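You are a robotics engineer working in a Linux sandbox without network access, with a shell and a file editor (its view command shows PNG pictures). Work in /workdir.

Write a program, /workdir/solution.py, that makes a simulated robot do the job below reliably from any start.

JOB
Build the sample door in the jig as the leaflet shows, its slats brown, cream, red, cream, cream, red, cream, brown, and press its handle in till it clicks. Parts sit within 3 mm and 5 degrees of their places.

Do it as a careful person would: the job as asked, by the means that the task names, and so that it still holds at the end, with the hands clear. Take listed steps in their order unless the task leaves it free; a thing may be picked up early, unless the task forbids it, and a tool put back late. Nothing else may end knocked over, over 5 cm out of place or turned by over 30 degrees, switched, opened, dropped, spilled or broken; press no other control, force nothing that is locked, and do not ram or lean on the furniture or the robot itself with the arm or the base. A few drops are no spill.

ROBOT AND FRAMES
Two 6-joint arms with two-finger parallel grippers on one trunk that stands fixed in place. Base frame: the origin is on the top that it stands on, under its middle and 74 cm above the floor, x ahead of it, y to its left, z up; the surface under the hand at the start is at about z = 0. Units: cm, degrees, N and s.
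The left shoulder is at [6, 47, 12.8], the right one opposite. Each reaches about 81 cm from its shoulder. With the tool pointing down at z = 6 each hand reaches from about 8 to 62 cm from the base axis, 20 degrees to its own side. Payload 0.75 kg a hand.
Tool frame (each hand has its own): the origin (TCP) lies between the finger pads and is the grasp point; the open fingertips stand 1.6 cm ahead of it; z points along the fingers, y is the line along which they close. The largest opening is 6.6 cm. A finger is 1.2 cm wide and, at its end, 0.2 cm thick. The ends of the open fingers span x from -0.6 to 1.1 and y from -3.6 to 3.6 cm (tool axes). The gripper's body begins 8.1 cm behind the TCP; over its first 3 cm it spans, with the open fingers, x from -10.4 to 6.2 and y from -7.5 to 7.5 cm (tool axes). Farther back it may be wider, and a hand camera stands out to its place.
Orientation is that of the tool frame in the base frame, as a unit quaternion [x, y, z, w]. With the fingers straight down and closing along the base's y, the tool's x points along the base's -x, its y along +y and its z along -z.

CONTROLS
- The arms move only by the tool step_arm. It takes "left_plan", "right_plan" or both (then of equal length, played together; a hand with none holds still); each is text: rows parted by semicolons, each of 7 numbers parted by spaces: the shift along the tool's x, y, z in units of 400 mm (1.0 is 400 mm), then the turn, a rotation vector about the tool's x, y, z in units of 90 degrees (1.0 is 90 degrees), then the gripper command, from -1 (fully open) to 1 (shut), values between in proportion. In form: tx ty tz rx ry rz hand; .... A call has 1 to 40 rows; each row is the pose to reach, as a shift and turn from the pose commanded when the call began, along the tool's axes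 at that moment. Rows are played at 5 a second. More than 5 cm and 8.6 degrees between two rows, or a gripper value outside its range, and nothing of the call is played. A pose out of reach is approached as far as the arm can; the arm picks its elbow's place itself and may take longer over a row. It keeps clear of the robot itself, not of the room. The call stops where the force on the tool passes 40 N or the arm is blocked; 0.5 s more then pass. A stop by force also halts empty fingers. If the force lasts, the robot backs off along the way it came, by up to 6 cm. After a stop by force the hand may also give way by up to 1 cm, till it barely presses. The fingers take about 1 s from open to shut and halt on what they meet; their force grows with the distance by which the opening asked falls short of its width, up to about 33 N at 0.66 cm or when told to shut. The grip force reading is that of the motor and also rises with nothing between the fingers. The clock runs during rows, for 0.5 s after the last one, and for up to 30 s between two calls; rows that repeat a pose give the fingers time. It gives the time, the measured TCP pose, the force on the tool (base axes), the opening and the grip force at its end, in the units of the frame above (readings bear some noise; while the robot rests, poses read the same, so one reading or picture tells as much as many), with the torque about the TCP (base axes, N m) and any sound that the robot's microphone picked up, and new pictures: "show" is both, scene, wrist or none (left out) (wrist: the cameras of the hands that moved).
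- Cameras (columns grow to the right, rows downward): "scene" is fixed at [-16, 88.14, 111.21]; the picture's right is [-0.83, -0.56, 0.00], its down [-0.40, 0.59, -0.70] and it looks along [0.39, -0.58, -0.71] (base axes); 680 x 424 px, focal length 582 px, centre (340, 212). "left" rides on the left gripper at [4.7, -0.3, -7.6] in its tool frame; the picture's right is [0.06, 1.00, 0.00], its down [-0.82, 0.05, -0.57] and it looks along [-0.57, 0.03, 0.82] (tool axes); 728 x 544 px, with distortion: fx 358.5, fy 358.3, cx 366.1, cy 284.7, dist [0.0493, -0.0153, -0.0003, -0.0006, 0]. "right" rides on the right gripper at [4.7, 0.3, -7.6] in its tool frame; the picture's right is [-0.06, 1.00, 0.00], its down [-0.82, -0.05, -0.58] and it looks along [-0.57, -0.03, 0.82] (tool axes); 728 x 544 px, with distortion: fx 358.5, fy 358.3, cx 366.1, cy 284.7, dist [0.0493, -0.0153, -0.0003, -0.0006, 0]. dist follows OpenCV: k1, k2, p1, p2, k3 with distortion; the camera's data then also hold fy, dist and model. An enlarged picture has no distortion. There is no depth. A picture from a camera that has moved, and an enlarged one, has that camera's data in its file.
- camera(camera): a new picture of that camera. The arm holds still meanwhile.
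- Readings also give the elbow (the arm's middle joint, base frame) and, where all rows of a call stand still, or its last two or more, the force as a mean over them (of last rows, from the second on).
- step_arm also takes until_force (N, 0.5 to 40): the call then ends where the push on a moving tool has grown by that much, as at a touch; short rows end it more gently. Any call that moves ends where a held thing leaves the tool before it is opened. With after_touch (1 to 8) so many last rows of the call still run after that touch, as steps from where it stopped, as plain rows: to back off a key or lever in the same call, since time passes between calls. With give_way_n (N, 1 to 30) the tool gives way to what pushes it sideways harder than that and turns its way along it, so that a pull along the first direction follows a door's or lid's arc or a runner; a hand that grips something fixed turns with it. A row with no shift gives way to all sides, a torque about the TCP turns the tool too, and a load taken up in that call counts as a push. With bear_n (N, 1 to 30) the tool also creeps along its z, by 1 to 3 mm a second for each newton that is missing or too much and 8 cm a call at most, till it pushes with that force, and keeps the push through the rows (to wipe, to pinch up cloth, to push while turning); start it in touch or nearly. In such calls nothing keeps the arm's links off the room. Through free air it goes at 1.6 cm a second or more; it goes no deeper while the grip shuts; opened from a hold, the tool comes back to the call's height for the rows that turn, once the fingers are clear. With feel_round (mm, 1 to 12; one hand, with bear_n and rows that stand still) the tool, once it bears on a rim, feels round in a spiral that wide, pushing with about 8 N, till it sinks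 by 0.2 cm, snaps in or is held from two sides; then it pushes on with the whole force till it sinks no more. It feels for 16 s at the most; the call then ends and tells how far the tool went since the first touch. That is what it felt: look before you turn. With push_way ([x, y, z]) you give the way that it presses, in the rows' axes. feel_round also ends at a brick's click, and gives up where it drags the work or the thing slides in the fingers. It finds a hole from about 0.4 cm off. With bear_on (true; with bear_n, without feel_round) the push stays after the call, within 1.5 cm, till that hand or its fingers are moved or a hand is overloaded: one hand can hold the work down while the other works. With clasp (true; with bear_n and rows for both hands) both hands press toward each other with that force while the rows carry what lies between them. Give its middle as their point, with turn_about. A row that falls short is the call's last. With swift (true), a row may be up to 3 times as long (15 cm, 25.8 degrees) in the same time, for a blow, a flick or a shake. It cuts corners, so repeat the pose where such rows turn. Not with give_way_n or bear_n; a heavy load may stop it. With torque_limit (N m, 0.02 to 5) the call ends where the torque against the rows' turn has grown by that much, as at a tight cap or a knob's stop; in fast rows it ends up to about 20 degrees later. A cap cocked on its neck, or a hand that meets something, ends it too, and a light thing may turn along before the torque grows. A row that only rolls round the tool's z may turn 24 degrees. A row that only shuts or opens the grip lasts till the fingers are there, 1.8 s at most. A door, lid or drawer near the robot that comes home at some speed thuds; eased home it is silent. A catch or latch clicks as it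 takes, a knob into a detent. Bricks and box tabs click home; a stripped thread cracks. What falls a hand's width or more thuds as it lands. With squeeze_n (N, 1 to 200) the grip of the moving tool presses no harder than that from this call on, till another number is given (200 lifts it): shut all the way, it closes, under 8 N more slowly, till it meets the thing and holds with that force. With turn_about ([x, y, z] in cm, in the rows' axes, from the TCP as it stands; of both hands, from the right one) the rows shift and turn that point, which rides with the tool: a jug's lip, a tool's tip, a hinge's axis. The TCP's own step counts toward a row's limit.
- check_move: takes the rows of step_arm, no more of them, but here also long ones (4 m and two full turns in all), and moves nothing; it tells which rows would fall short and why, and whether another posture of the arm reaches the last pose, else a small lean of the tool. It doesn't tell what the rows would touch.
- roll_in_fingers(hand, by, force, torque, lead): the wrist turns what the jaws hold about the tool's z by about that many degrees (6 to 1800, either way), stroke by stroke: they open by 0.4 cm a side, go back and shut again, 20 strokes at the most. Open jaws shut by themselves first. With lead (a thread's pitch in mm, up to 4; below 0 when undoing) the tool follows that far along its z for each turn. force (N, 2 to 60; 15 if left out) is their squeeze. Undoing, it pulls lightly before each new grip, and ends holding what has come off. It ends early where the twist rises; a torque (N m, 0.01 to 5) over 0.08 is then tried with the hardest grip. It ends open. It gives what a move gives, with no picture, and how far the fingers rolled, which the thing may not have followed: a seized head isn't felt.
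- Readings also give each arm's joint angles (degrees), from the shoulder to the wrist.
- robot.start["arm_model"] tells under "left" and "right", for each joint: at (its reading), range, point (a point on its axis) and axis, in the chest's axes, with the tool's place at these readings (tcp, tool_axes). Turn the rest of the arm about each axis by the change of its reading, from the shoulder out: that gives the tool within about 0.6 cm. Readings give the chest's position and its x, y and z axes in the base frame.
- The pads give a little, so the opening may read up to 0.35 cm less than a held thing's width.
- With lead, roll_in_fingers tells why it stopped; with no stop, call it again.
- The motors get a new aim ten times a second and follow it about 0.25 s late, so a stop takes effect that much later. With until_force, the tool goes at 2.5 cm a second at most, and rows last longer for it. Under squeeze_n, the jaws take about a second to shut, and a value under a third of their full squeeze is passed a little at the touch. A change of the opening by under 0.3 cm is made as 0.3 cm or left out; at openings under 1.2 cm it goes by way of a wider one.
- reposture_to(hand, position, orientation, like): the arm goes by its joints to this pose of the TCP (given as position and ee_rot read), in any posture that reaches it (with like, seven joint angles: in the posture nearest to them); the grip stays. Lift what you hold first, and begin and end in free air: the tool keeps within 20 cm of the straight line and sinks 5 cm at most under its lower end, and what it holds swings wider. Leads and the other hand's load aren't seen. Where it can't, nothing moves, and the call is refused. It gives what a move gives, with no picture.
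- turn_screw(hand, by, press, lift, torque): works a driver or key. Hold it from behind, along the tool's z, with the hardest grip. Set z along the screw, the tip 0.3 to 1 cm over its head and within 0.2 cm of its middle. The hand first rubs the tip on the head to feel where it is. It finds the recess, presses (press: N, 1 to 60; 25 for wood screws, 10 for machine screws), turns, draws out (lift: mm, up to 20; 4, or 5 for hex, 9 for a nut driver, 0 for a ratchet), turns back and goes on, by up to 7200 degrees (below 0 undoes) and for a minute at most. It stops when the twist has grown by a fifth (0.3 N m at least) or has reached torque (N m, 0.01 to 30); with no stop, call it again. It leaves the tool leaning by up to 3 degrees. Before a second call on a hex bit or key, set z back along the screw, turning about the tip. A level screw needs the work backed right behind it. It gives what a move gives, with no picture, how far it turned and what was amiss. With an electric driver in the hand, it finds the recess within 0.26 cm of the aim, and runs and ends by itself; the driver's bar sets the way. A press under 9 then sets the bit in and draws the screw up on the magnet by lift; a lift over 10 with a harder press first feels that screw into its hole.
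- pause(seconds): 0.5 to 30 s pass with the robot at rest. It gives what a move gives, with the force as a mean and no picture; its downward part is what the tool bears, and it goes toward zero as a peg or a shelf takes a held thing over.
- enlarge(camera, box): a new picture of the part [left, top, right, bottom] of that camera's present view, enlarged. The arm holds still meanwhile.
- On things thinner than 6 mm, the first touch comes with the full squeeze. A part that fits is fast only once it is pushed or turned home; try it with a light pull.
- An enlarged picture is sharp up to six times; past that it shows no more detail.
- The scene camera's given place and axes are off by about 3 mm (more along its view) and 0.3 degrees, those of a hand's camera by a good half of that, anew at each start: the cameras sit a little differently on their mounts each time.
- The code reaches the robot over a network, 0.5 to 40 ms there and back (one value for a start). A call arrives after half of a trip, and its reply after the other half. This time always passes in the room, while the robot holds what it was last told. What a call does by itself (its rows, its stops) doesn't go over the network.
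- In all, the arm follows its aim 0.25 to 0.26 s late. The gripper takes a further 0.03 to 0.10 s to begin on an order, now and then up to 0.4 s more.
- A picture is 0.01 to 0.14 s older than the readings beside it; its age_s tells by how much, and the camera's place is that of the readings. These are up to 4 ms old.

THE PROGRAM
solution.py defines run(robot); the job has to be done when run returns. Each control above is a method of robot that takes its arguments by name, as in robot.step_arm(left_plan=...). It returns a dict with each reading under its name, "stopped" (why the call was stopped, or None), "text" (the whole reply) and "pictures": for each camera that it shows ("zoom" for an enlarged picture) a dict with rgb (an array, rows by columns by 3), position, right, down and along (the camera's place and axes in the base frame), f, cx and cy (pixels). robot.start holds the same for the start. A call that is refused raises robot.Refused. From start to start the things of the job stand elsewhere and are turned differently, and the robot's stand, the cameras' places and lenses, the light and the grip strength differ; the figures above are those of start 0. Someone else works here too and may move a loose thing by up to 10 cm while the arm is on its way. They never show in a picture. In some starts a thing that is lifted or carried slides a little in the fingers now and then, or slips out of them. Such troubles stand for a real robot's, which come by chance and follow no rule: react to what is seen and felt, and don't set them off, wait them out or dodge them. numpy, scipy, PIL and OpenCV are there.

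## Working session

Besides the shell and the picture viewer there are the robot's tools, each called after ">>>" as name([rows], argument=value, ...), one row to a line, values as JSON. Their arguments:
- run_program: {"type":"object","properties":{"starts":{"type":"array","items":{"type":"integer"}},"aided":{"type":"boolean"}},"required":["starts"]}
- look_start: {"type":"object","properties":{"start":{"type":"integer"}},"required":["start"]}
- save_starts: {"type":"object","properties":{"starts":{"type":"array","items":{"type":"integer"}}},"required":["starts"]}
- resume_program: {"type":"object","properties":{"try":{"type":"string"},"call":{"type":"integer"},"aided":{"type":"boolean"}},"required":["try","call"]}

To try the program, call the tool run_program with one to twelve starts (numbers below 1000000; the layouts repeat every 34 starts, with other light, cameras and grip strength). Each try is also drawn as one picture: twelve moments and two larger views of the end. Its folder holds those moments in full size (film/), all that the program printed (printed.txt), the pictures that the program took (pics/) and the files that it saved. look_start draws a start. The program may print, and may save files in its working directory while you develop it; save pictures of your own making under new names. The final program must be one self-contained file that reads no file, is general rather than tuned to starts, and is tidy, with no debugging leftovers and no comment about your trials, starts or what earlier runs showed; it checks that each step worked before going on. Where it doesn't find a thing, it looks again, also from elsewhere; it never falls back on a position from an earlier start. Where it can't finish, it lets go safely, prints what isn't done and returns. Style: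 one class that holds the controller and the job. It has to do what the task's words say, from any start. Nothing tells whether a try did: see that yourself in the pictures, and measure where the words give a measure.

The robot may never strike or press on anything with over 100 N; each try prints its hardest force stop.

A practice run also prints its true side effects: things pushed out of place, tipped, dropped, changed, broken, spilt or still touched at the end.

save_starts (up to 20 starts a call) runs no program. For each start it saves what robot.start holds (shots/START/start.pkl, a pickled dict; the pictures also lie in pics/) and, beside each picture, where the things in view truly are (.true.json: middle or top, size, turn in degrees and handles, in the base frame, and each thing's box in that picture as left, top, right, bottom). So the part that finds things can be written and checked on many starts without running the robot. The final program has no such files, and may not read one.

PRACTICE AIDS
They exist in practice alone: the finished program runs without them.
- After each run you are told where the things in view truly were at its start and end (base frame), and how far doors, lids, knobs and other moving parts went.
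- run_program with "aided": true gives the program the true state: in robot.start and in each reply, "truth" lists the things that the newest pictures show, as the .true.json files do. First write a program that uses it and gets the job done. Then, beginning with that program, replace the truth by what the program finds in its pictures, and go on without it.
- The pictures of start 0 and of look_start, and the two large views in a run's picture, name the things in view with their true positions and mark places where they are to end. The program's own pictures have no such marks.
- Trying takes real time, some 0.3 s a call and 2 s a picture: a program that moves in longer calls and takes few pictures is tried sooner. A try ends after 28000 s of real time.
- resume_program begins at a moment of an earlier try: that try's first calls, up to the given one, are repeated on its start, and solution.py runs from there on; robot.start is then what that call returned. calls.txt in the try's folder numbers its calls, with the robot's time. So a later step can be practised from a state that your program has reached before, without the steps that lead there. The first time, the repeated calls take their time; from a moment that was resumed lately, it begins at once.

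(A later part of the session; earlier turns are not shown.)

```bash
cd /workdir && cat src/b_vision.py src/d_survey.py
```

```text
# ---------------------------------------------------------------- fitting shapes to pictures

def view_of(picture):
    tone = cv2.GaussianBlur(16 * np.sqrt(picture["rgb"].astype(np.float32)), (0, 0), 0.7)
    lens = picture.get("dist")
    return Record(rgb=picture["rgb"], tone=tone, size=np.array(tone.shape[1::-1]), screens=[],
                  pose=frame(picture["position"], [picture[axis] for axis in ("right", "down", "along")]),
                  focal=np.array([picture["f"], picture.get("fy", picture["f"])]),
                  centre=np.array([picture["cx"], picture["cy"]]) - 0.5, lens=np.zeros(4) if lens is None else lens[:4])


def project(view, points, pose=None):
    """The pixels of points; those behind the camera land far outside the picture."""
    local = carry(inverse(view.pose if pose is None else pose), points)
    x, y = np.moveaxis(local[..., :2] / np.maximum(local[..., 2:], 0.5), -1, 0)
    k1, k2, p1, p2 = view.lens
    r = np.minimum(x * x + y * y, 2.5)
    scale = 1 + k1 * r + k2 * r * r
    bent = np.stack([x * scale + 2 * p1 * x * y + p2 * (r + 2 * x * x),
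                     y * scale + 2 * p2 * x * y + p1 * (r + 2 * y * y)], -1)
    return np.where(local[..., 2:] > 0.5, bent * view.focal + view.centre, -1e4)


def in_picture(view, pixels, border=3):
    return ((pixels > border) & (pixels < view.size - border)).all(-1)


def sample(image, pixels):
    places = pixels.reshape(len(pixels), -1, 2).astype(np.float32)
    values = cv2.remap(image, places, None, cv2.INTER_LINEAR, borderMode=cv2.BORDER_REPLICATE)
    return values.reshape(*pixels.shape[:-1], -1)


def screens_of(view, bodies):
    return solids([(view.pose @ T, boxes) for T, boxes in view.screens] + [(b.pose, b.shape.boxes) for b in bodies])


def freedom(movers, about, spread):
    """Lets views and bodies move together in the frame about, by six standard deviations or a matrix root."""
    root = np.diag(spread)[:, np.nonzero(spread)[0]] if np.ndim(spread) == 1 else spread
    return Record(movers=movers, about=about.copy(), root=np.array(root, float))


def visible_sites(view, bodies, others, freedoms):
    """The edge pieces that a view should show, and how each freedom moves them across themselves, in pixels."""
    packed, rows = screens_of(view, bodies + others), []
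    for number, body in enumerate(bodies):
        sites, R = body.shape.sites, body.pose[:3, :3]
        middle, half = carry(body.pose, sites.middle), sites.half @ R.T
        ends = np.stack([middle - half, middle + half])
        pixels = project(view, ends)
        seen = in_picture(view, pixels).all(0) & (length(pixels[1] - pixels[0]) > 1.5)
        for end in ends:
            seen[seen] = ~hidden(packed, (end + 0.06 * sites.out @ R.T)[seen], view.pose[:3, 3])
        middle, along = middle[seen], (pixels[1] - pixels[0])[seen] / 2
        pixel, normal = project(view, middle), unit(along[:, ::-1] * (-1, 1))
        pull = np.stack([((project(view, middle + 1e-3 * e) - pixel) * normal).sum(-1) * 1e3 for e in np.eye(3)], -1)
        slopes = []
        for free in freedoms:
            sign = any(m is body for m in free.movers) - any(m is view for m in free.movers)
            twist = np.radians(np.cross(middle - free.about[:3, 3], pull))
            slopes.append(sign * np.hstack([pull @ free.about[:3, :3], twist @ free.about[:3, :3]]) @ free.root)
        rows.append((pixel, along, normal, np.hstack(slopes), length(pull), sites.edge[seen] + 1000 * number))
    return Record(**dict(zip(("pixel", "along", "normal", "slope", "scale", "edge"), map(np.concatenate, zip(*rows)))))


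def edge_strength(view, sites, offsets):
    """The colour step across each site at these offsets, with only its peaks kept apart, in units of the noise."""
    line = sites.pixel[:, None] + np.linspace(-1, 1, 7)[:, None] * sites.along[:, None]
    across = offsets[:, None] * sites.normal[:, None]
    sides = [sample(view.tone, line[:, None] + (across + side * sites.normal[:, None])[:, :, None]).mean(2)
             for side in (-0.75, 0.75)]
    strength = length(sides[1] - sides[0]) / view.noise
    peak = np.zeros(strength.shape, bool)
    peak[:, 1:-1] = (strength[:, 1:-1] >= strength[:, 2:]) & (strength[:, 1:-1] > strength[:, :-2])
    return strength, peak & in_picture(view, sites.pixel[:, None] + across, 1)


def edge_candidates(view, sites):
    """For each edge of the shapes, the straight lines in the picture that it may be."""
    reach = int(np.clip(3 * length(sites.slope).max(), 5, 70))
    strength, peak = edge_strength(view, sites, np.arange(-reach, reach + 1.0))
    evidence = np.where(peak, np.clip(np.log(strength / 2.5 + 1e-6), -0.5, 1.6), -0.5)
    evidence = np.maximum(evidence, maximum_filter(evidence, (1, 3)) * 0.8 - 0.1)
    evidence = np.pad(evidence, ((0, 0), (reach + 2, reach + 2)), constant_values=-0.5)
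    lines = []
    for edge in np.unique(sites.edge):
        index = np.nonzero(sites.edge == edge)[0]
        slope, run = sites.slope[index[[0, -1]]], length(sites.pixel[index] - sites.pixel[index[0]])
        spread, swing = length(slope.mean(0)) + 1, length(slope[1] - slope[0]) / 2 + 0.3
        offset, tilt = np.meshgrid(*[np.arange(-n, n + 1) for n in np.minimum([3 * spread, 3 * swing], reach).astype(int)])
        place = offset[..., None] + tilt[..., None] * (2 * run / max(run[-1], 1e-6) - 1)
        score = evidence[index, np.rint(place).astype(int) + 2 * reach + 2].sum(-1) * 2.2 / len(index) ** 0.5
        rank = score - 0.5 * (offset / spread) ** 2 - 0.5 * (tilt / swing) ** 2
        good = (rank == maximum_filter(rank, (5, 3))) & (score > 0.7)
        best = np.argsort(-rank[good])[:7]
        if len(best):
            lines.append(Record(slope=slope, ends=np.stack([offset - tilt, offset + tilt], -1)[good][best],
                                score=score[good][best], noise=0.9 + 0.03 * spread + 0.015 * sites.scale[index].mean()))
    return lines


def best_match(lines, start, width=150):
    """Beam search for the choice of lines that one motion explains best."""
    mean, spread, score = -start[None], np.eye(len(start))[None], np.zeros(1)
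    for line in sorted(lines, key=lambda line: -line.score.max()):
        cross = spread @ line.slope.T
        weight = inverse(line.slope @ cross + line.noise ** 2 * np.eye(2))
        miss = line.ends - (mean @ line.slope.T)[:, None]
        gain = (line.score - 0.5 * (miss @ weight * miss).sum(-1)
                + 0.5 * np.log(np.linalg.det(weight) * line.noise ** 4)[:, None])
        sure = (np.linalg.det(weight) * line.noise ** 4 > 0.1) & (gain.max(1) > 0)
        options = score[:, None] + np.c_[np.where(sure, -1e3, 0), np.where(gain > -4, gain, -1e3)]
        keep = np.argsort(-options.ravel())[:width]
        parent, choice = np.divmod(keep[options.ravel()[keep] > options.max() - 40], options.shape[1])
        blend = (cross @ weight)[parent] * (choice > 0)[:, None, None]
        mean = mean[parent] + (blend @ miss[parent, choice - 1][..., None])[..., 0]
        spread, score = spread[parent] - blend @ np.swapaxes(cross[parent], 1, 2), options[parent, choice]
    return start + mean[0]


def fit_edges(views, bodies, others, freedoms):
    """Moves views and bodies, as their freedoms allow, till the bodies' edges lie on those in the pictures.

    The other bodies only hide edges. Each body gets the number of its pieces of edge that were in view and the
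    share of them that was found; each freedom gets its step and the covariance that is left of that step.
    """
    starts = {id(mover): (mover, mover.pose.copy()) for free in freedoms for mover in free.movers}
    cuts = np.cumsum([0] + [free.root.shape[1] for free in freedoms])
    state = np.zeros(cuts[-1])
    offsets = np.arange(-4, 4.1, 0.5)
    for view in views:
        view.noise = max(1.0, np.median(length(view.tone[::5, 2::5] - view.tone[::5, :-2:5])) * 0.5)
    for tolerance in (None, None, 1.5, 1.0, 0.7, 0.7):
        sights = [(view, visible_sites(view, bodies, others, freedoms)) for view in views]
        sights = [(view, sites) for view, sites in sights if len(sites.edge)]
        if tolerance is None:
            state = best_match([line for sight in sights for line in edge_candidates(*sight)], state)
        else:
            normal, pull, tally = np.eye(len(state)), -state, np.zeros((2, len(bodies)))
            for view, sites in sights:
                strength, peak = edge_strength(view, sites, offsets)
                noise = tolerance * (0.8 + 0.01 * sites.scale)
                near = peak * np.minimum(strength, 8) / (1 + (offsets / noise[:, None]) ** 2)
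                pick = np.clip(near.argmax(1), 1, len(offsets) - 2)
                low, top, high = (strength[np.arange(len(pick)), pick + k] for k in (-1, 0, 1))
                miss = offsets[pick] + np.clip(0.25 * (low - high) / np.minimum(low - 2 * top + high, -1e-6), -0.5, 0.5)
                real = np.clip(top / 3 - 0.6, 0, 1) * peak.any(1)
                weight = real / (noise ** 2 + miss ** 2)
                normal += sites.slope.T @ (sites.slope * weight[:, None])
                pull += sites.slope.T @ (weight * miss)
                found = (real > 0.3) & (abs(miss) < 2 * noise)
                tally += [np.bincount(sites.edge // 1000, w, len(bodies)) for w in (None, found)]
            state = state + np.linalg.solve(normal, pull)
        for mover, pose in starts.values():
            mover.pose = pose
        for free, a, b in zip(freedoms, cuts, cuts[1:]):
            free.step = free.root @ state[a:b]
            for mover in free.movers:
                mover.pose = free.about @ pose_of(free.step) @ inverse(free.about) @ mover.pose
    for free, a, b in zip(freedoms, cuts, cuts[1:]):
        free.left = free.root @ inverse(normal)[a:b, a:b] @ free.root.T
    for body, shown, found in zip(bodies, *tally):
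        body.shown, body.found = shown, found / max(shown, 1)


# ---------------------------------------------------------------- finding things in a picture

EDGE_BINS = 12
# How much lighter, redder and yellower than the bench each stuff looks, as logarithms.
TINTS = {
    "bench": box((-1.2, 0.17), (-0.09, 0.055), 0.13),
    "cream": box((0.11, 1), (-0.17, 0.08), (-0.11, 0.3)),
    "red": box((-1.5, 0.2), (0.28, 1), (-0.2, 0.4)),
    "brown": box((-2, -0.2), (0.05, 0.28), (-0.2, 0.2)),
    "oak": box((-1.3, -0.04), (0.025, 0.22), (-0.2, 0.17)),
    "brass": box(3, (-0.3, 0.6), (0.25, 3)),
    "green": box((-1.3, 0.2), (-0.7, -0.16), 0.3),
    "paper": box((-0.45, 1.5), (-0.3, 0.02), (-0.7, -0.1)),
}
STUFFS = {"slat": ("cream", "red", "brown"), "rail": ("oak",), "slotted rail": ("oak",), "stile": ("oak",),
          "handle": ("brass",), "stand": ("green",), "jig": ("green",), "leaflet": ("paper",)}


def on_level(view, pixels, height):
    """The points at this height that the pixels show; rays that never get there land far away."""
    matrix = np.array([[view.focal[0], 0, view.centre[0]], [0, view.focal[1], view.centre[1]], [0, 0, 1]])
    flat = cv2.undistortPoints(pixels.reshape(-1, 1, 2).astype(float), matrix, np.array(view.lens, float))[:, 0]
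    rays = (np.c_[flat, np.ones(len(flat))] @ view.pose[:3, :3].T).reshape(pixels.shape[:-1] + (3,))
    return view.pose[:3, 3] + rays * (height - view.pose[2, 3]) / np.minimum(rays[..., 2:], -1e-3)


def tints_of(view, bench):
    """How much lighter, redder and yellower each pixel is than the bench around it; bench marks every fourth pixel."""
    red, green, blue = np.moveaxis(2 * np.log(view.tone + 8), -1, 0)
    tints = np.dstack([green, red - green, green - blue])
    coarse, unclipped = tints[2::4, 2::4], view.tone[2::4, 2::4, 0] < 252
    wooden = bench & unclipped & (coarse[..., 1] > 0.02) & (coarse[..., 2] > 0.03)
    base = np.zeros_like(coarse) + np.median(coarse[wooden] if wooden.any() else coarse.reshape(-1, 3), 0)
    for spread, dark, light in ((16, -0.6, 0.4), (9, -0.3, 0.2), (6, -0.17, 0.12)):
        off = coarse - base
        off[..., 1:] *= unclipped[..., None]
        plain = bench & (abs(off[..., 1:]) < (0.04, 0.08)).all(-1) & (off[..., 0] > dark) & (off[..., 0] < light)
        sums = np.dstack([off, np.ones_like(off[..., 0])]) * plain[..., None]
        near, wide = (cv2.GaussianBlur(sums, (0, 0), s) for s in (spread, 20))
        base += np.dstack([near[..., :1] / (near[..., 3:] + 0.02), wide[..., 1:3] / (wide[..., 3:] + 0.02)])
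    tints -= cv2.resize(base, view.size)
    tints[..., 1] = np.where(view.tone[..., 0] < 252, tints[..., 1], np.maximum(tints[..., 1], 0))
    return tints


def likeness(tints, stuff):
    """From 1 where the tints lie well within those of this stuff to -1 where they lie well outside."""
    low, high = TINTS[stuff]
    return np.clip((np.minimum(tints - low, high - tints) / (0.08, 0.025, 0.05)).min(-1), -1, 1)


def look_up(view, points):
    x, y = np.moveaxis(np.rint(project(view, points)).clip(0, view.size - 1).astype(int), -1, 0)
    return view.tints[y, x], view.free[y, x]


def hollow_score(view, model, poses):
    """From 1 where a shape's slot or groove shows dark between its lips to -1 where it should show and doesn't."""
    spots = [(x, y, model.half[2]) for y in (0, -0.6, 0.6) for x in np.linspace(-0.9, 0.9, 8) * model.hollow]
    tints, seen = (a.reshape(len(poses), 3, 8, -1) for a in look_up(view, carry(poses, spots)))
    darker = tints[:, 1:, :, 0].min(1) - tints[:, 0, :, 0]
    facing = unit(carry(inverse(poses), view.pose[None, :3, 3]))[:, 0, 2]
    return (np.clip(darker / 0.12 - 1, -1, 1) * seen.all((1, 3))).mean(1) * np.clip(facing / 0.25 - 0.6, 0, 1)


def outline_score(view, model, stuffs, poses):
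    """For poses of a shape: how well the picture bears them out, the stuff that fits best and the share in view."""
    sites = model.sites
    middle, half, out = sites.middle[sites.convex], sites.half[sites.convex], sites.out[sites.convex]
    facing = unit(carry(inverse(poses), view.pose[None, :3, 3]) - middle) * out
    which, site = np.nonzero(facing.max(-1) > 0)
    front, back = facing[which, site].max(-1), facing[which, site].min(-1)
    centres, halves, outs = (carry(poses, points)[which, site] for points in (middle, middle + half, middle + 0.3 * out))
    centre, along = project(view, centres), project(view, halves) - project(view, centres)
    x, y = np.rint(centre).clip(0, view.size - 1).astype(int).T
    edge = view.edges[np.rint(np.arctan2(along[:, 1], along[:, 0]) / np.pi * EDGE_BINS).astype(int) % EDGE_BINS, y, x]
    weight = np.minimum(length(along) / 2.5, 1) * np.minimum(front / 0.3, 1) * np.where(half[site, 0] > 0, 1, 1.5)
    tints, free = look_up(view, outs)
    rim = weight * view.free[y, x] * free * (back < 0) * (centres[:, 2] < 8)

    def mean(values, weights):
        return np.bincount(which, values * weights, len(poses)) / (np.bincount(which, weights, len(poses)) + 1.5)
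    top, seen = look_up(view, carry(poses, top_of(model, poses[0])))
    fills = np.array([(likeness(top, stuff) * seen).sum(1) / (seen.sum(1) + 1.5) for stuff in stuffs])
    score = 2 * mean(edge, weight * view.free[y, x]) + 1.5 * fills.max(0) + mean(likeness(tints, "bench"), rim)
    score += 0.7 * hollow_score(view, model, poses) if model.hollow else 0
    return score / 4.5, fills.argmax(0), mean(view.free[y, x], weight)


def prepare_search(view, bodies):
    """Gives a view its line segments and maps of its edges, its tints and what the bodies and the robot leave free."""
    ground = on_level(view, np.stack(np.meshgrid(*[np.arange(2, n, 4) for n in view.size]), -1), 0.0)
    free = ~hidden(screens_of(view, bodies), ground.reshape(-1, 3), view.pose[:3, 3]).reshape(ground.shape[:2])
    free = cv2.erode(free.astype(np.uint8), np.ones((3, 3)))
    view.tints = tints_of(view, (free > 0) & (abs(ground[..., :2] - (28, 0)) < (42, 62)).all(-1))
    view.free = cv2.resize(free, view.size, interpolation=cv2.INTER_NEAREST) > 0
    view.free[:3], view.free[-3:], view.free[:, :3], view.free[:, -3:] = False, False, False, False
    gx, gy = (cv2.Sobel(view.tone, -1, *order, scale=1.5 / 8) for order in ((1, 0), (0, 1)))
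    maps, steps, total = [], np.linspace(-3.5, 3.5, 15), np.ones((1, 3))
    for angle in np.arange(EDGE_BINS) * np.pi / EDGE_BINS:
        cos, sin, streak = float(np.cos(angle)), float(np.sin(angle)), np.zeros((9, 9), np.float32)
        np.add.at(streak, tuple(np.rint(4 + np.outer((sin, cos), steps)).astype(int)), 1 / len(steps))
        across, along = (np.sqrt(cv2.transform(cv2.filter2D(a * gx + b * gy, -1, streak) ** 2, total))
                         for a, b in ((-sin, cos), (cos, sin)))
        ridge = across - 0.7 * cv2.GaussianBlur(across, (0, 0), 3.0) - along
        evidence = np.clip(np.log(np.maximum(ridge, 1e-3) / 1.5), -1, 1.2)
        maps.append(np.maximum(evidence, cv2.dilate(evidence, np.ones((3, 3))) - 0.4))
    view.edges = np.array(maps)
    finder = cv2.createLineSegmentDetector(quant=1.2)
    found = [finder.detect(view.tone[..., k].astype(np.uint8))[0] for k in (0, 2)]
    segments = np.concatenate([np.zeros((0, 1, 4))] + [lines for lines in found if lines is not None]).reshape(-1, 2, 2)
    middle = segments.mean(1).astype(int).clip(0, view.size - 1)
    view.segments = segments[view.free[middle[:, 1], middle[:, 0]] & (length(segments[:, 1] - segments[:, 0]) > 18)]


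def guesses(view, model, rest):
    """Poses of a resting shape that put one of its long level edges on a line segment of the picture."""
    sites, poses = model.sites, [np.zeros((0, 4, 4))]
    for edge in np.unique(sites.edge[sites.convex & (sites.half[:, 0] > 0)]):
        middles = sites.middle[sites.edge == edge]
        centre, half = carry(rest, middles).mean(0), len(middles) * sites.half[sites.edge == edge][0, 0] / 0.72
        ends = on_level(view, view.segments, centre[2])
        span = length(ends[:, 1] - ends[:, 0])
        ends = ends[(span > 0.4 * half) & (span < 2.3 * half) & (half > 0.6 * model.half[0])]
        ends = np.concatenate([ends, ends[:, ::-1]])
        heading = np.degrees(np.arctan2(*(ends[:, 1] - ends[:, 0]).T[1::-1]))
        for end, sign in ((0, 1), (1, -1)):
            poses.append(shift(*ends[:, end].T) @ turn("z", heading) @ shift(sign * half, 0, 0) @ shift(*-centre))
    poses = np.concatenate(poses)
    return poses[(abs(poses[:, :2, 3] - (28, 0)) < (42, 62)).all(1)]


def polish(view, kind, rest, poses, random):
    """Moves places on the bench to where the picture bears a resting thing out best; gives them as sightings."""
    model, stuffs, sway = SHAPES[kind], STUFFS[kind], (np.arange(24) % 2)[:, None]
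    for scale in (1, 0.6, 0.3, 0.15):
        along, across, angle = random.normal(0, scale, (3, 24, len(poses))) * (np.arange(24) > 0)[:, None]
        tries = poses @ shift(1.6 * along * (1 - 0.8 * sway), 0.25 * across * sway, 0) @ turn("z", 1.5 * angle * sway)
        rated = [a.reshape(24, -1) for a in outline_score(view, model, stuffs, tries.reshape(-1, 4, 4) @ rest)]
        best = (rated[0] + 0.3 * np.minimum(rated[2], 0.6)).argmax(0)
        poses, scores, choices, shares = (a[best, np.arange(len(poses))] for a in (tries, *rated))
    ranks = scores + 0.6 * shares - 0.005 * length(poses[:, :3, 3] - view.pose[:3, 3])
    return [Record(kind=kind, shape=model, pose=pose @ rest, stuff=stuffs[choice], score=score, share=share, rank=rank,
                   inspected=False)
            for pose, choice, score, share, rank in zip(poses, choices, scores, shares, ranks)]


def search(view, kind, rest, random, count=20):
    """The likely sightings of a resting thing in a prepared view."""
    poses, best = guesses(view, SHAPES[kind], rest), []
    if len(poses):
        top, seen = look_up(view, carry(poses @ rest, top_of(SHAPES[kind], rest)[::4]))
        poses = poses[np.max([((likeness(top, stuff) > 0) * seen).sum(1) for stuff in STUFFS[kind]], 0) >= 2]
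    if len(poses):
        score, _, share = outline_score(view, SHAPES[kind], STUFFS[kind], poses @ rest)
        rank = score + 0.3 * np.minimum(share, 0.6)
        while len(best) < count and rank.max() > 0.25:
            best.append(poses[rank.argmax()])
            near = inverse(best[-1]) @ poses
            rank[(abs(near[:, :2, 3]) < (3, 0.5)).all(1) & (near[:, 0, 0] > 0.995)] = -np.inf
    return polish(view, kind, rest, np.array(best), random) if best else []


def covered(view, thing, others):
    """The share of a thing's top that lies, in the picture, within the other things."""
    if not others:
        return 0.0
    eye, spots = view.pose[:3, 3], carry(thing.pose, top_of(thing.shape, thing.pose))
    beyond = eye + (spots - eye) * (1 + 8 / length(spots - eye))[:, None]
    return hidden(solids([(other.pose, other.shape.bounds + [[-0.2], [0.2]]) for other in others]), beyond, eye).mean()

    # ------------------------------------------------------------ finding things

    def look_from(self, hand, points, toward, distance, leeway=15.0, zoom=False, without=()):
        """Takes a hand's camera to where it sees the points and gives its view, or None where it can't get there."""
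        joints = self.viewpoint(hand, points, toward, distance, leeway, without=without)
        if joints is None:
            return None
        if not self.arms[hand].held:
            self.arms[hand].opening = OPEN
        try:
            self.go(hand, joints)
        except Setback:
            return None
        return self.take_picture(hand, points if zoom else None)

    def find_jig(self):
        """Looks over the middle of the bench till the jig shows, then from many sides to learn how the arms truly stand."""
        views = []
        for attempt in range(16):
            hand = HANDS[attempt % 2]
            middle = np.array([34, 4 * SIDE[hand], 0]) + self.random.normal(0, attempt, 3) * (0.7, 1.5, 0)
            view = self.look_from(hand, middle + corners(box(9, 20, 0)), (-0.45, 0.3 * SIDE[hand], 1), 40)
            if view is None:
                continue
            prepare_search(view, [])
            views.append(view)
            for jig in sorted(search(view, "jig", np.eye(4), self.random), key=lambda jig: -jig.rank)[:3]:
                self.jig = jig
                if jig.score > 0.4 and jig.share > 0.6 and self.sight_jig(view):
                    break
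                self.jig = None
            if self.jig:
                break
        else:
            raise Setback("the jig isn't to be seen")
        self.jig.pose = self.jig.pose @ turn("z", 180 * (self.jig.pose[1, 0] < 0))
        points = carry(self.jig.pose, corners(box(12, 2, POCKET_TOP))[1::2])
        sides = [(-0.3, 0.5, 1), (-1, 0.5, 1), (0.2, 1, 1), (-0.5, 1, 0.5), (-1, 0.2, 0.5)]
        for hand in (hand, OTHER[hand]):
            good = 0
            for side in 3 * sides:
                view = self.look_from(hand, points, np.multiply(side, (1, SIDE[hand], 1)), 25, without=[self.jig])
                good += bool(view and self.sight_jig(view))
                if good == len(sides):
                    break
            if good < 3:
                raise Setback(f"the {hand} camera can't make out the jig")
        self.jig.pose = shoulder_of(hand) @ pose_of(self.arm_errors(hand)[0]) @ inverse(self.shoulder(hand)) @ self.jig.pose
        self.errors[:3] = 0

    def find_leaflet(self):
        """Finds the leaflet, which stands within the arms' reach, and with it the wall behind."""
        for attempt in range(8):
            hand = HANDS[attempt % 4 == 3]
            middle = np.array([self.jig.pose[0, 3] + 18, 28 * SIDE[hand] + self.random.normal(0, 3 * attempt), 6])
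            view = self.look_from(hand, middle + corners(box(4, 24, 6)), (-1, 0.1 * SIDE[hand], 0.9), 48)
            if view is None:
                continue
            prepare_search(view, [self.jig])
            for leaflet in sorted(search(view, "leaflet", RESTS["leaflet"][0], self.random), key=lambda s: -s.rank)[:4]:
                standing = freedom([leaflet], shift(*leaflet.pose[:3, 3]), [0.5, 1, 0, 0, 1, 2])
                fit_edges([view], [leaflet], [], [self.camera_freedom(view), standing])
                if leaflet.score > 0.35 and leaflet.share > 0.45 and leaflet.found > 0.5 and leaflet.pose[0, 1] > 0:
                    self.fixtures["leaflet"] = leaflet
                    return

    def missing(self):
        """The kinds and stuffs of the parts that are neither built in, nor held, nor known on the bench."""
        held = [arm.held for arm in self.arms.values() if arm.held]
        return Counter(STEPS) - Counter((part.kind, part.stuff) for part in self.built + self.loose + held)

    def notice(self, view):
        """Brings what is known of the bench up to date with a view; once parts have been disturbed, they may lie on any side."""
        prepare_search(view, [thing for thing in self.things() if not among(thing, self.loose)])
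        kinds = {kind for kind, _ in STEPS[len(self.built):]} | ({"stand"} - set(self.fixtures))
        sightings, kept = [sighting for kind in sorted(kinds) for rest in RESTS[kind][:1 + self.disturbed]
                           for sighting in search(view, kind, rest, self.random)], []
        for sighting in sorted(sightings, key=lambda sighting: -sighting.rank):
            if sighting.score > 0.5 and sighting.share > 0.45 and covered(view, sighting, kept) < 0.3:
                kept.append(sighting)
        for part in self.loose:
            place = shift(*part.pose[:2, 3], 0) @ turn("z", np.degrees(np.arctan2(*part.pose[1::-1, 0])))
            again = polish(view, part.kind, inverse(place) @ part.pose, place[None], self.random)[0]
            if again.share > 0.75 and covered(view, part, [other for other in self.loose if other is not part]) < 0.2:
                part.rank = min(part.rank, again.rank + 0.2)
        self.loose = [part for part in self.loose if part.rank > 0.75]
        for sighting in kept:
            rivals = [part for part in self.loose if max(covered(view, sighting, [part]), covered(view, part, [sighting])) > 0.4]
            if sighting.kind == "stand":
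                if sighting.rank > 1:
                    self.fixtures["stand"] = sighting
            elif sighting.rank > max([0.75] + [part.rank for part in rivals]):
                self.loose = [part for part in self.loose if not among(part, rivals)] + [sighting]
        near = length(BENCH - view.pose[:3, 3]) < 55
        self.unseen *= 1 - 0.85 * cv2.blur((look_up(view, BENCH)[1] & near).astype(float), (3, 3)) ** 2

    def search_bench(self, done, looks):
        """Looks where the bench has been seen least, till done() holds; tells whether it does."""
        for _ in range(looks):
            if done():
                break
            open_bench = gap_to(solids(self.room(self.loose)[1:]), BENCH[:, :, None] + (0, 0, 1), np.zeros(1)) > 0.5
            wanted = cv2.GaussianBlur(self.unseen * open_bench, (0, 0), 2.5) * open_bench
            spot = BENCH[np.unravel_index(wanted.argmax(), wanted.shape)]
            hand = HANDS[int(spot[1] + self.random.normal(0, 4) < 0)]
            hand = OTHER[hand] if self.arms[hand].held else hand
            patch = length(BENCH - spot) < 13
            toward = unit(np.array([20, 25 * SIDE[hand], 70]) - spot)
            view = self.look_from(hand, BENCH[patch & open_bench][::2], toward, 35, without=self.loose)
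            self.unseen[patch] *= 0.6
            if view:
                self.sight_jig(view)
                view.pose = self.camera_pose(hand, view.read)
                self.notice(view)
        return done()

    def inspect(self, part):
        """Looks at a part from its side, which also shows whether a groove lies there."""
        spot, points = part.pose[:3, 3], carry(part.pose, corners(part.shape.bounds))
        part.inspected, hand = True, HANDS[int(spot[1] < 0)]
        side = unit(np.cross(part.pose[:3, 0], [0, 0, 1]))
        side *= np.sign(side @ (shoulder_of(hand)[:3, 3] - spot))
        for hand, sign in itertools.product((hand, OTHER[hand]), (1, -1)):
            view = self.look_from(hand, points, sign * side + (0, 0, 1.1), 28, 10, without=[part])
            if view is None:
                continue
            known, part.rank = list(self.loose), 0.76
            self.notice(view)
            fresh = [other for other in self.loose if not among(other, known) and length(other.pose[:3, 3] - spot) < 9]
            slant = abs(unit(view.pose[:3, 3] - spot) @ side)
            for other in fresh:
                other.inspected = other.share > 0.7 and (other.kind != "stile" or slant > 0.35)
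            if not among(part, self.loose):
                break
        if not any(length(other.pose[:3, 3] - spot) < 9 and other.kind == part.kind for other in self.loose):
            self.forget(part, spot, 9)

    def survey(self):
        self.find_jig()
        self.find_leaflet()
        self.search_bench(lambda: not self.missing() and "stand" in self.fixtures, 24)
```

```bash
cd /workdir && cat src/e_grasp.py src/f_take.py
```

```text
    # ------------------------------------------------------------ choosing grasps

    def grasps(self, part):
        """The ways to hold a part, as tool poses in its frame: from which side, at which spot and with what lean."""
        grasps, handle = [], part.kind == "handle"
        half, middle = (np.array([4.2, 0.6, 0.6]), shift(0, 0, 1.45)) if handle else (part.shape.half, np.eye(4))
        for side in range(4):
            spots = {"stile": range(-8, 9, 2), "handle": [(-3, 0, 3), (-1, 0, 1), (), (-1, 0, 1)][side]}.get(
                part.kind, (-5, -4, -3, -1, 0, 1, 3, 4, 5))
            width, depth = 2 * half[1 + side % 2], min(half[2 - side % 2] - 0.22, 0.75)
            for spot, lean, flip in itertools.product(spots, (-45, -35, -25, -12, 0, 12, 25, 35, 45), (0, 180)):
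                pose = (middle @ turn("x", 90 * side) @ shift(spot, 0, 0.5 * abs(np.sin(np.radians(lean))) - depth)
                        @ turn("y", lean) @ turn("x", 180) @ turn("z", flip) @ shift(-0.6, 0, -1.6))
                grasps.append(Record(pose=pose, side=side, spot=spot, lean=lean, width=width,
                                     spare=1.1 if handle and side % 2 else 2.3))
        return grasps

    def seat_route(self, part, place):
        """Poses that the part passes on its way down to where it is let go, from where it hovers."""
        rise = {"stile": 7.5, "handle": 3.0}.get(part.kind, DOOR_TOP + 2 + part.shape.half[2] - place[2, 3])
        rest = 0 if part.kind in ("stile", "handle") else 1.2
        return shift(0, 0, np.linspace(rise, rest, 2 + int((rise - rest) / 0.7))) @ place

    def seatings(self, hand, part, place, grasps):
        """For the grasps with which this hand can seat the part: cost, grasp and the place as the part is then turned."""
        poses, found = np.array([grasp.pose for grasp in grasps]), []
        for flip in part.shape.flips:
            route = self.seat_route(part, place @ flip)
            tools = route[:, None] @ poses
            joints = self.solve(hand, tools)
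            room = slack(joints).min(0)
            local = (inverse(self.jig.pose) @ tools[0])[:, :3]
            fits = (room > 5) & (abs(np.diff(joints, axis=0)).max((0, 2)) < 6) & (local[:, 2, 2] < 0.25)
            if part.kind not in ("stile", "handle"):
                fits &= abs(local[:, 2, 1]) > 0.9
            for k in np.nonzero(fits)[0]:
                grasp = grasps[k]
                off = abs((route[-1] @ grasp.pose)[2, 3] - 11) / 2.5 if part.kind == "stile" else abs(grasp.spot) / 1.5
                found.append(Record(cost=off + abs(grasp.lean) / 40 + 20 / room[k], hand=hand, grasp=grasp,
                                    place=place @ flip, route=route, joints=joints[:, k]))
        return sorted(found, key=lambda seating: seating.cost)

    def rows_clear(self, part, seating):
        """Checks a seating against the room; the lowest bars are let go where the hand would come too near the bench."""
        gaps = [self.gap_meter(seating.hand, self.room([part] + near), seating.grasp.width)(seating.joints)
                for near in ([], self.built)]
        count = np.argmin(np.r_[(gaps[0] > 0.2) & (gaps[1] > 0.7), False])
        if count == 0:
            return False
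        height = seating.route[count - 1, 2, 3]
        fall = height - seating.route[-1, 2, 3]
        seating.route, seating.joints, seating.cost = seating.route[:count], seating.joints[:count], seating.cost + fall / 1.5
        return fall < 0.1 or (part.kind != "stile" and height < 13)

    def good_seatings(self, hand, part, place, grasps, count=12):
        options = (seating for seating in self.seatings(hand, part, place, grasps) if self.rows_clear(part, seating))
        return sorted(itertools.islice(options, count), key=lambda seating: seating.cost)

    def pickings(self, hand, part):
        """The grasps with which this hand can take the part from the bench, best first."""
        grasps = [grasp for grasp in self.grasps(part) if (part.pose @ turn("x", 90 * grasp.side))[2, 2] > 0.8]
        tools = part.pose @ np.array([grasp.pose for grasp in grasps])
        back = np.array([0, 1.5, 4, 9])[:, None]
        joints = self.solve(hand, np.concatenate([tools @ shift(0, 0, -back), [shift(0, 0, 7) @ tools]]))
        room, found = slack(joints).min(0), []
        meters = [(spare, self.gap_meter(hand, self.room([part])[1:], grasps[0].width + spare))
                  for spare in (grasps[0].spare, 1.1)]
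        for k in np.nonzero((room > 3) & (abs(np.diff(joints[:4], axis=0)).max((0, 2)) < 30))[0]:
            gap, spare = max((min(gaps(joints[:, k]).min(), 0.8) + 0.2 * spare, spare) for spare, gaps in meters)
            gap -= 0.2 * spare
            hull = carry(tools[k], np.concatenate([corners(b) for b in HAND_BOXES]))[:, 2].min()
            if gap > 0.1 and hull > 1.2:
                cost = abs(grasps[k].lean) / 25 + 15 / room[k] + 0.5 / gap + length((joints[3, k] - PARKED[hand]) * JOINT_WEIGHT) / 150
                found.append(Record(cost=cost, hand=hand, grasp=grasps[k], opening=grasps[k].width + spare, joints=joints[3, k]))
        return sorted(found, key=lambda picking: picking.cost)

    def hands_fit(self, first, second):
        """Whether two grasps leave room for each other as the second closes in and the first draws back."""
        spheres = np.vstack([ARM_SPHERES[2], finger_spheres(second.width + second.spare)])
        packed = solids([(first.pose, np.concatenate([HAND_BOXES, finger_boxes(first.width + 0.6 * first.spare)]))])
        poses = np.concatenate([second.pose @ shift(0, 0, -np.array([0, 2, 4.])),
                                first.pose @ shift(0, 0, np.array([2, 4.])) @ inverse(first.pose) @ second.pose])
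        return gap_to(packed, carry(poses, spheres[:, :3]), spheres[:, 3]).min()

    def meeting(self, giver, part, first, second, onward):
        """Where in the air the part can pass between two grasps: the joints of both arms, the taker's drawn back."""
        taker, count = OTHER[giver], 6000
        poses = shift(*self.random.uniform((12, -28, 10), (42, 28, 32), (count, 3)).T)
        poses[:, :3, :3] = Rotation.random(count, random_state=self.random).as_matrix()
        back = shift(0, 0, -np.array([0, 3.5, 7]))[:, None]
        give, take = self.solve(giver, poses @ first.pose @ back), self.solve(taker, poses @ second.pose @ back)
        room = np.minimum(slack(give).min(0), slack(take).min(0))
        smooth = np.maximum(abs(give[0] - give[2]), abs(take[0] - take[2])).max(1) < 35
        cost = (length((give[0] - self.joints(giver)) * JOINT_WEIGHT) + length((take[0] - onward) * JOINT_WEIGHT)
                + 300 / np.maximum(room, 1) + 2 * poses[:, 2, 3])
        held = Record(grasp=inverse(first.pose), shape=part.shape)
        giver_gaps = self.gap_meter(giver, self.room([part]), first.width + 0.6 * first.spare, held)
        taker_gaps = self.gap_meter(taker, self.room([part]), second.width + second.spare)
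        chosen = np.nonzero((room > 6) & smooth)[0]
        for k in chosen[np.argsort(cost[chosen])][:150]:
            if giver_gaps(give[:, k]).min() > 3 and taker_gaps(take[:, k]).min() > 3:
                links = self.arm_boxes(giver, give[0, k])[:2]
                if self.gap_meter(taker, links)(take[:, k]).min() > 3:
                    return Record(give=give[0, k], take=take[2, k], pose=poses[k])
        return None

    def plan_handover(self, giver, part, first, seatings):
        """The other hand's grasp and the meeting for the best of its seatings that can be reached, or None."""
        for seating in seatings:
            if self.hands_fit(first, seating.grasp) > 0.7:
                meeting = self.meeting(giver, part, first, seating.grasp, seating.joints[0])
                if meeting:
                    return seating.grasp, meeting
        return None

    def plan_pick(self, part, place):
        """The best grasp for taking the part: one that can seat it, or one from which the other hand can take it."""
        options = []
        for hand in HANDS:
            pickings = self.pickings(hand, part)
            if not pickings:
                continue
            for seating in self.good_seatings(hand, part, place, [picking.grasp for picking in pickings], 8):
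                picking = next(picking for picking in pickings if picking.grasp is seating.grasp)
                options.append((picking.cost + seating.cost, picking, None))
            onward = self.good_seatings(OTHER[hand], part, place, self.grasps(part), 40)
            for picking in pickings[:60]:
                seating = next((s for s in onward if self.hands_fit(picking.grasp, s.grasp) > 0.9), None)
                if seating:
                    options.append((picking.cost + seating.cost + 3 + abs(picking.grasp.spot) / 4, picking, onward))
        for _, picking, onward in sorted(options, key=lambda option: option[0]):
            if onward is None or self.plan_handover(picking.hand, part, picking.grasp, onward):
                return picking
        return None

    # ------------------------------------------------------------ taking a part

    def holder(self):
        return next((hand for hand in HANDS if self.arms[hand].held), None)

    def holds(self, hand, grasp):
        return abs(self.width(hand) - grasp.width + 0.1) < 0.35

    def forget(self, part, spot, spread):
        """Gives a part up as lost, to be looked for around this spot first."""
        self.loose = [other for other in self.loose if other is not part]
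        self.unseen = 0.04 + np.exp(-0.5 * (length(BENCH[..., :2] - spot[:2]) / spread) ** 2)
        self.disturbed = True

    def sight_loose(self, hand, part, leeway):
        """Looks at a part on the bench and puts it where this arm finds it. False if it isn't there."""
        view = self.take_picture(hand, carry(part.pose, corners(part.shape.bounds + [[-2], [2]])))
        others, fits = [other for other in self.things() if other is not part], []
        for tilt in (0.2, 4.0):
            free, seen = self.camera_freedom(view), Record(shape=part.shape, pose=part.pose)
            lying = freedom([seen], shift(*part.pose[:3, 3]), [leeway, leeway, 0.1 * tilt, tilt, tilt, 6 * leeway])
            fit_edges([view], [seen], others, [free, lying])
            pose = self.camera_pose(hand, view.read) @ inverse(view.pose) @ seen.pose
            fits.append((seen.found * (seen.shown >= 12) - 0.03 * tilt, tilt, pose))
            if fits[-1][0] > 0.85:
                break
        found, _, pose = max(fits)
        if found > 0.55:
            part.pose = pose
        return found > 0.55

    def pick(self, part, picking):
        hand, grasp, arm = picking.hand, picking.grasp, self.arms[picking.hand]
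        arm.opening, planned = OPEN, part.pose
        self.go(hand, picking.joints)
        for back, leeway in ((2.5, 0.6), (0, 0.15)):
            if not self.sight_loose(hand, part, leeway):
                self.forget(part, part.pose[:3, 3], 9)
                raise Setback(f"the {part.kind} isn't where it was")
            if self.gap_meter(hand, self.room([part])[1:], picking.opening)(self.solve(hand, part.pose @ grasp.pose)) < 0.02:
                raise Setback(f"the fingers have no room at the {part.kind}")
            tool, arm.opening = part.pose @ grasp.pose, picking.opening
            aim = tool @ shift(0, 0, -back)
            if not (self.glide(hand, [aim @ shift(0, 0, -2), aim], 1.5 if back else 0.7) and self.settle(hand, aim, 0.13, 3)):
                raise Setback(f"the {hand} hand doesn't get to the {part.kind}")
        self.grip(hand, 0)
        if not self.holds(hand, grasp):
            self.grip(hand, picking.opening)
            self.forget(part, part.pose[:3, 3], 9)
            raise Setback(f"the {hand} hand has missed the {part.kind}")
        part.grasp, part.hold = inverse(self.tool(hand)) @ part.pose, grasp
        self.loose, arm.held = [other for other in self.loose if other is not part], part
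        self.glide(hand, [shift(0, 0, 1.5) @ tool, shift(0, 0, 7) @ tool], 1.2)
        self.check_hold(hand)

    def check_hold(self, hand):
        part = self.arms[hand].held
        if self.width(hand) < part.hold.width - 0.45:
            raise Setback(f"the {part.kind} has slipped out of the {hand} hand")

    def take(self, kind, stuff, place):
        """Finds a part of this kind and stuff on the bench and picks it up."""
        def matches():
            return sorted((part for part in self.loose if (part.kind, part.stuff) == (kind, stuff)), key=lambda p: -p.rank)

        if not self.search_bench(matches, 16):
            raise Setback(f"no {stuff} {kind} is to be seen")
        for part in matches():
            if not part.inspected and (kind == "stile" or part.rank < 1.1):
                self.inspect(part)
                return
            picking = self.plan_pick(part, place)
            if picking:
                self.pick(part, picking)
                return
        for part in matches():
            part.inspected, part.rank = False, 0.8
        raise Setback(f"there is no grasp for the {stuff} {kind}")

    def sight_held(self, hand, view, leeway, bodies=(), freedoms=()):
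        """Fits the part in this hand, with other bodies, in a view from the other hand and in the hand's own view.

        It gives the part's pose, with those of the other bodies, and notes how the part lies in the hand.
        """
        self.check_hold(hand)
        part, own = self.arms[hand].held, self.take_picture(hand)
        tool = self.camera_pose(hand, own.read) @ inverse(self.mount(hand))
        others = [other for other in self.things() if not among(other, bodies)]
        starts, fits = [body.pose for body in bodies], []
        for scale in (leeway, 3 * leeway + 1):
            seen = Record(shape=part.shape, pose=tool @ part.grasp)
            for body, pose in zip(bodies, starts):
                body.pose = pose
            slid = freedom([seen], tool @ shift(0.5, 0, 1), scale * np.array([0.4, 0.04, 0.3, 1.5, 5, 0.7]))
            fit_edges([view, own], [seen, *bodies], others,
                      [slid, self.camera_freedom(own, [seen]), self.camera_freedom(view), *freedoms])
            fits.append((seen.found * (seen.shown >= 12) - 0.02 * scale, scale, seen.pose, view.pose,
                         [body.pose for body in bodies]))
            if fits[-1][0] > 0.75:
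                break
        found, _, pose, view.pose, poses = max(fits)
        for body, fitted, start in zip(bodies, poses, starts):
            body.pose = fitted if found > 0.5 else start
        if found <= 0.5:
            raise Setback(f"the {part.kind} isn't made out in the {hand} hand")
        part.grasp = inverse(tool) @ pose
        return pose

    def hand_over(self, giver, grasp, meeting):
        taker, part = OTHER[giver], self.arms[giver].held
        self.go(giver, meeting.give)
        self.check_hold(giver)
        self.arms[taker].opening = OPEN
        self.go(taker, meeting.take)
        for back, leeway in ((3.0, 1.0), (0, 0.4)):
            view = self.take_picture(taker)
            pose = self.sight_held(giver, view, leeway)
            pose = self.camera_pose(taker, view.read) @ inverse(view.pose) @ pose
            if self.hands_fit(self.true_grasp(part), grasp) < 0.25:
                raise Setback(f"the {part.kind} has slid too far to be handed over like this")
            aim, self.arms[taker].opening = pose @ grasp.pose @ shift(0, 0, -back), grasp.width + grasp.spare
            if not (self.glide(taker, [aim @ shift(0, 0, -1.5), aim], 1.2) and (back or self.settle(taker, aim, 0.1))):
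                raise Setback(f"the {taker} hand doesn't get to the {part.kind}")
        self.grip(taker, 0)
        if not self.holds(taker, grasp):
            self.grip(taker, grasp.width + grasp.spare)
            raise Setback(f"the {taker} hand has missed the {part.kind}")
        self.grip(giver, part.hold.width + 0.6 * part.hold.spare)
        part.grasp, part.hold = inverse(self.tool(taker)) @ pose, grasp
        self.arms[giver].held, self.arms[taker].held = None, part
        self.glide(giver, [self.tool(giver) @ shift(0, 0, -7)])
        self.arms[giver].opening = OPEN

    def true_grasp(self, part):
        return Record(**{**vars(part.hold), "pose": inverse(part.grasp)})

    def put_down(self, hand):
        """Lays the held part on a free spot of the bench, well within both arms' reach."""
        arm, count = self.arms[hand], 3000
        part = arm.held
        height = part.shape.half[2 - part.hold.side % 2]
        x, y, heading = self.random.uniform((10, -45, 0), (50, 45, 360), (count, 3)).T
        poses = shift(x, y, height + 0.1) @ turn("z", heading) @ turn("x", -90 * part.hold.side)
        joints = self.solve(hand, shift(0, 0, np.array([0, 7]))[:, None] @ poses @ inverse(part.grasp))
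        chosen = np.nonzero(slack(joints).min(0) > 6)[0][:600]
        gaps = self.gap_meter(hand, self.room()[1:], part.hold.width + 2, part)(joints[0, chosen])
        merit = np.minimum(gaps, 3) - abs(y[chosen]) / 30 - abs(x[chosen] - 24) / 30
        if not len(chosen) or gaps[merit.argmax()] < 0.5:
            raise Setback(f"there is no free spot for the {part.kind}")
        best = chosen[merit.argmax()]
        self.go(hand, joints[1, best])
        self.glide(hand, [poses[best] @ inverse(part.grasp)], 0.8)
        self.grip(hand, part.hold.width + 0.7 * part.hold.spare)
        part.pose, part.rank, part.inspected, arm.held = shift(0, 0, -0.1) @ poses[best], 1.0, False, None
        self.loose.append(part)
        self.disturbed = True
        self.glide(hand, [self.tool(hand) @ shift(0, 0, -7)])
```

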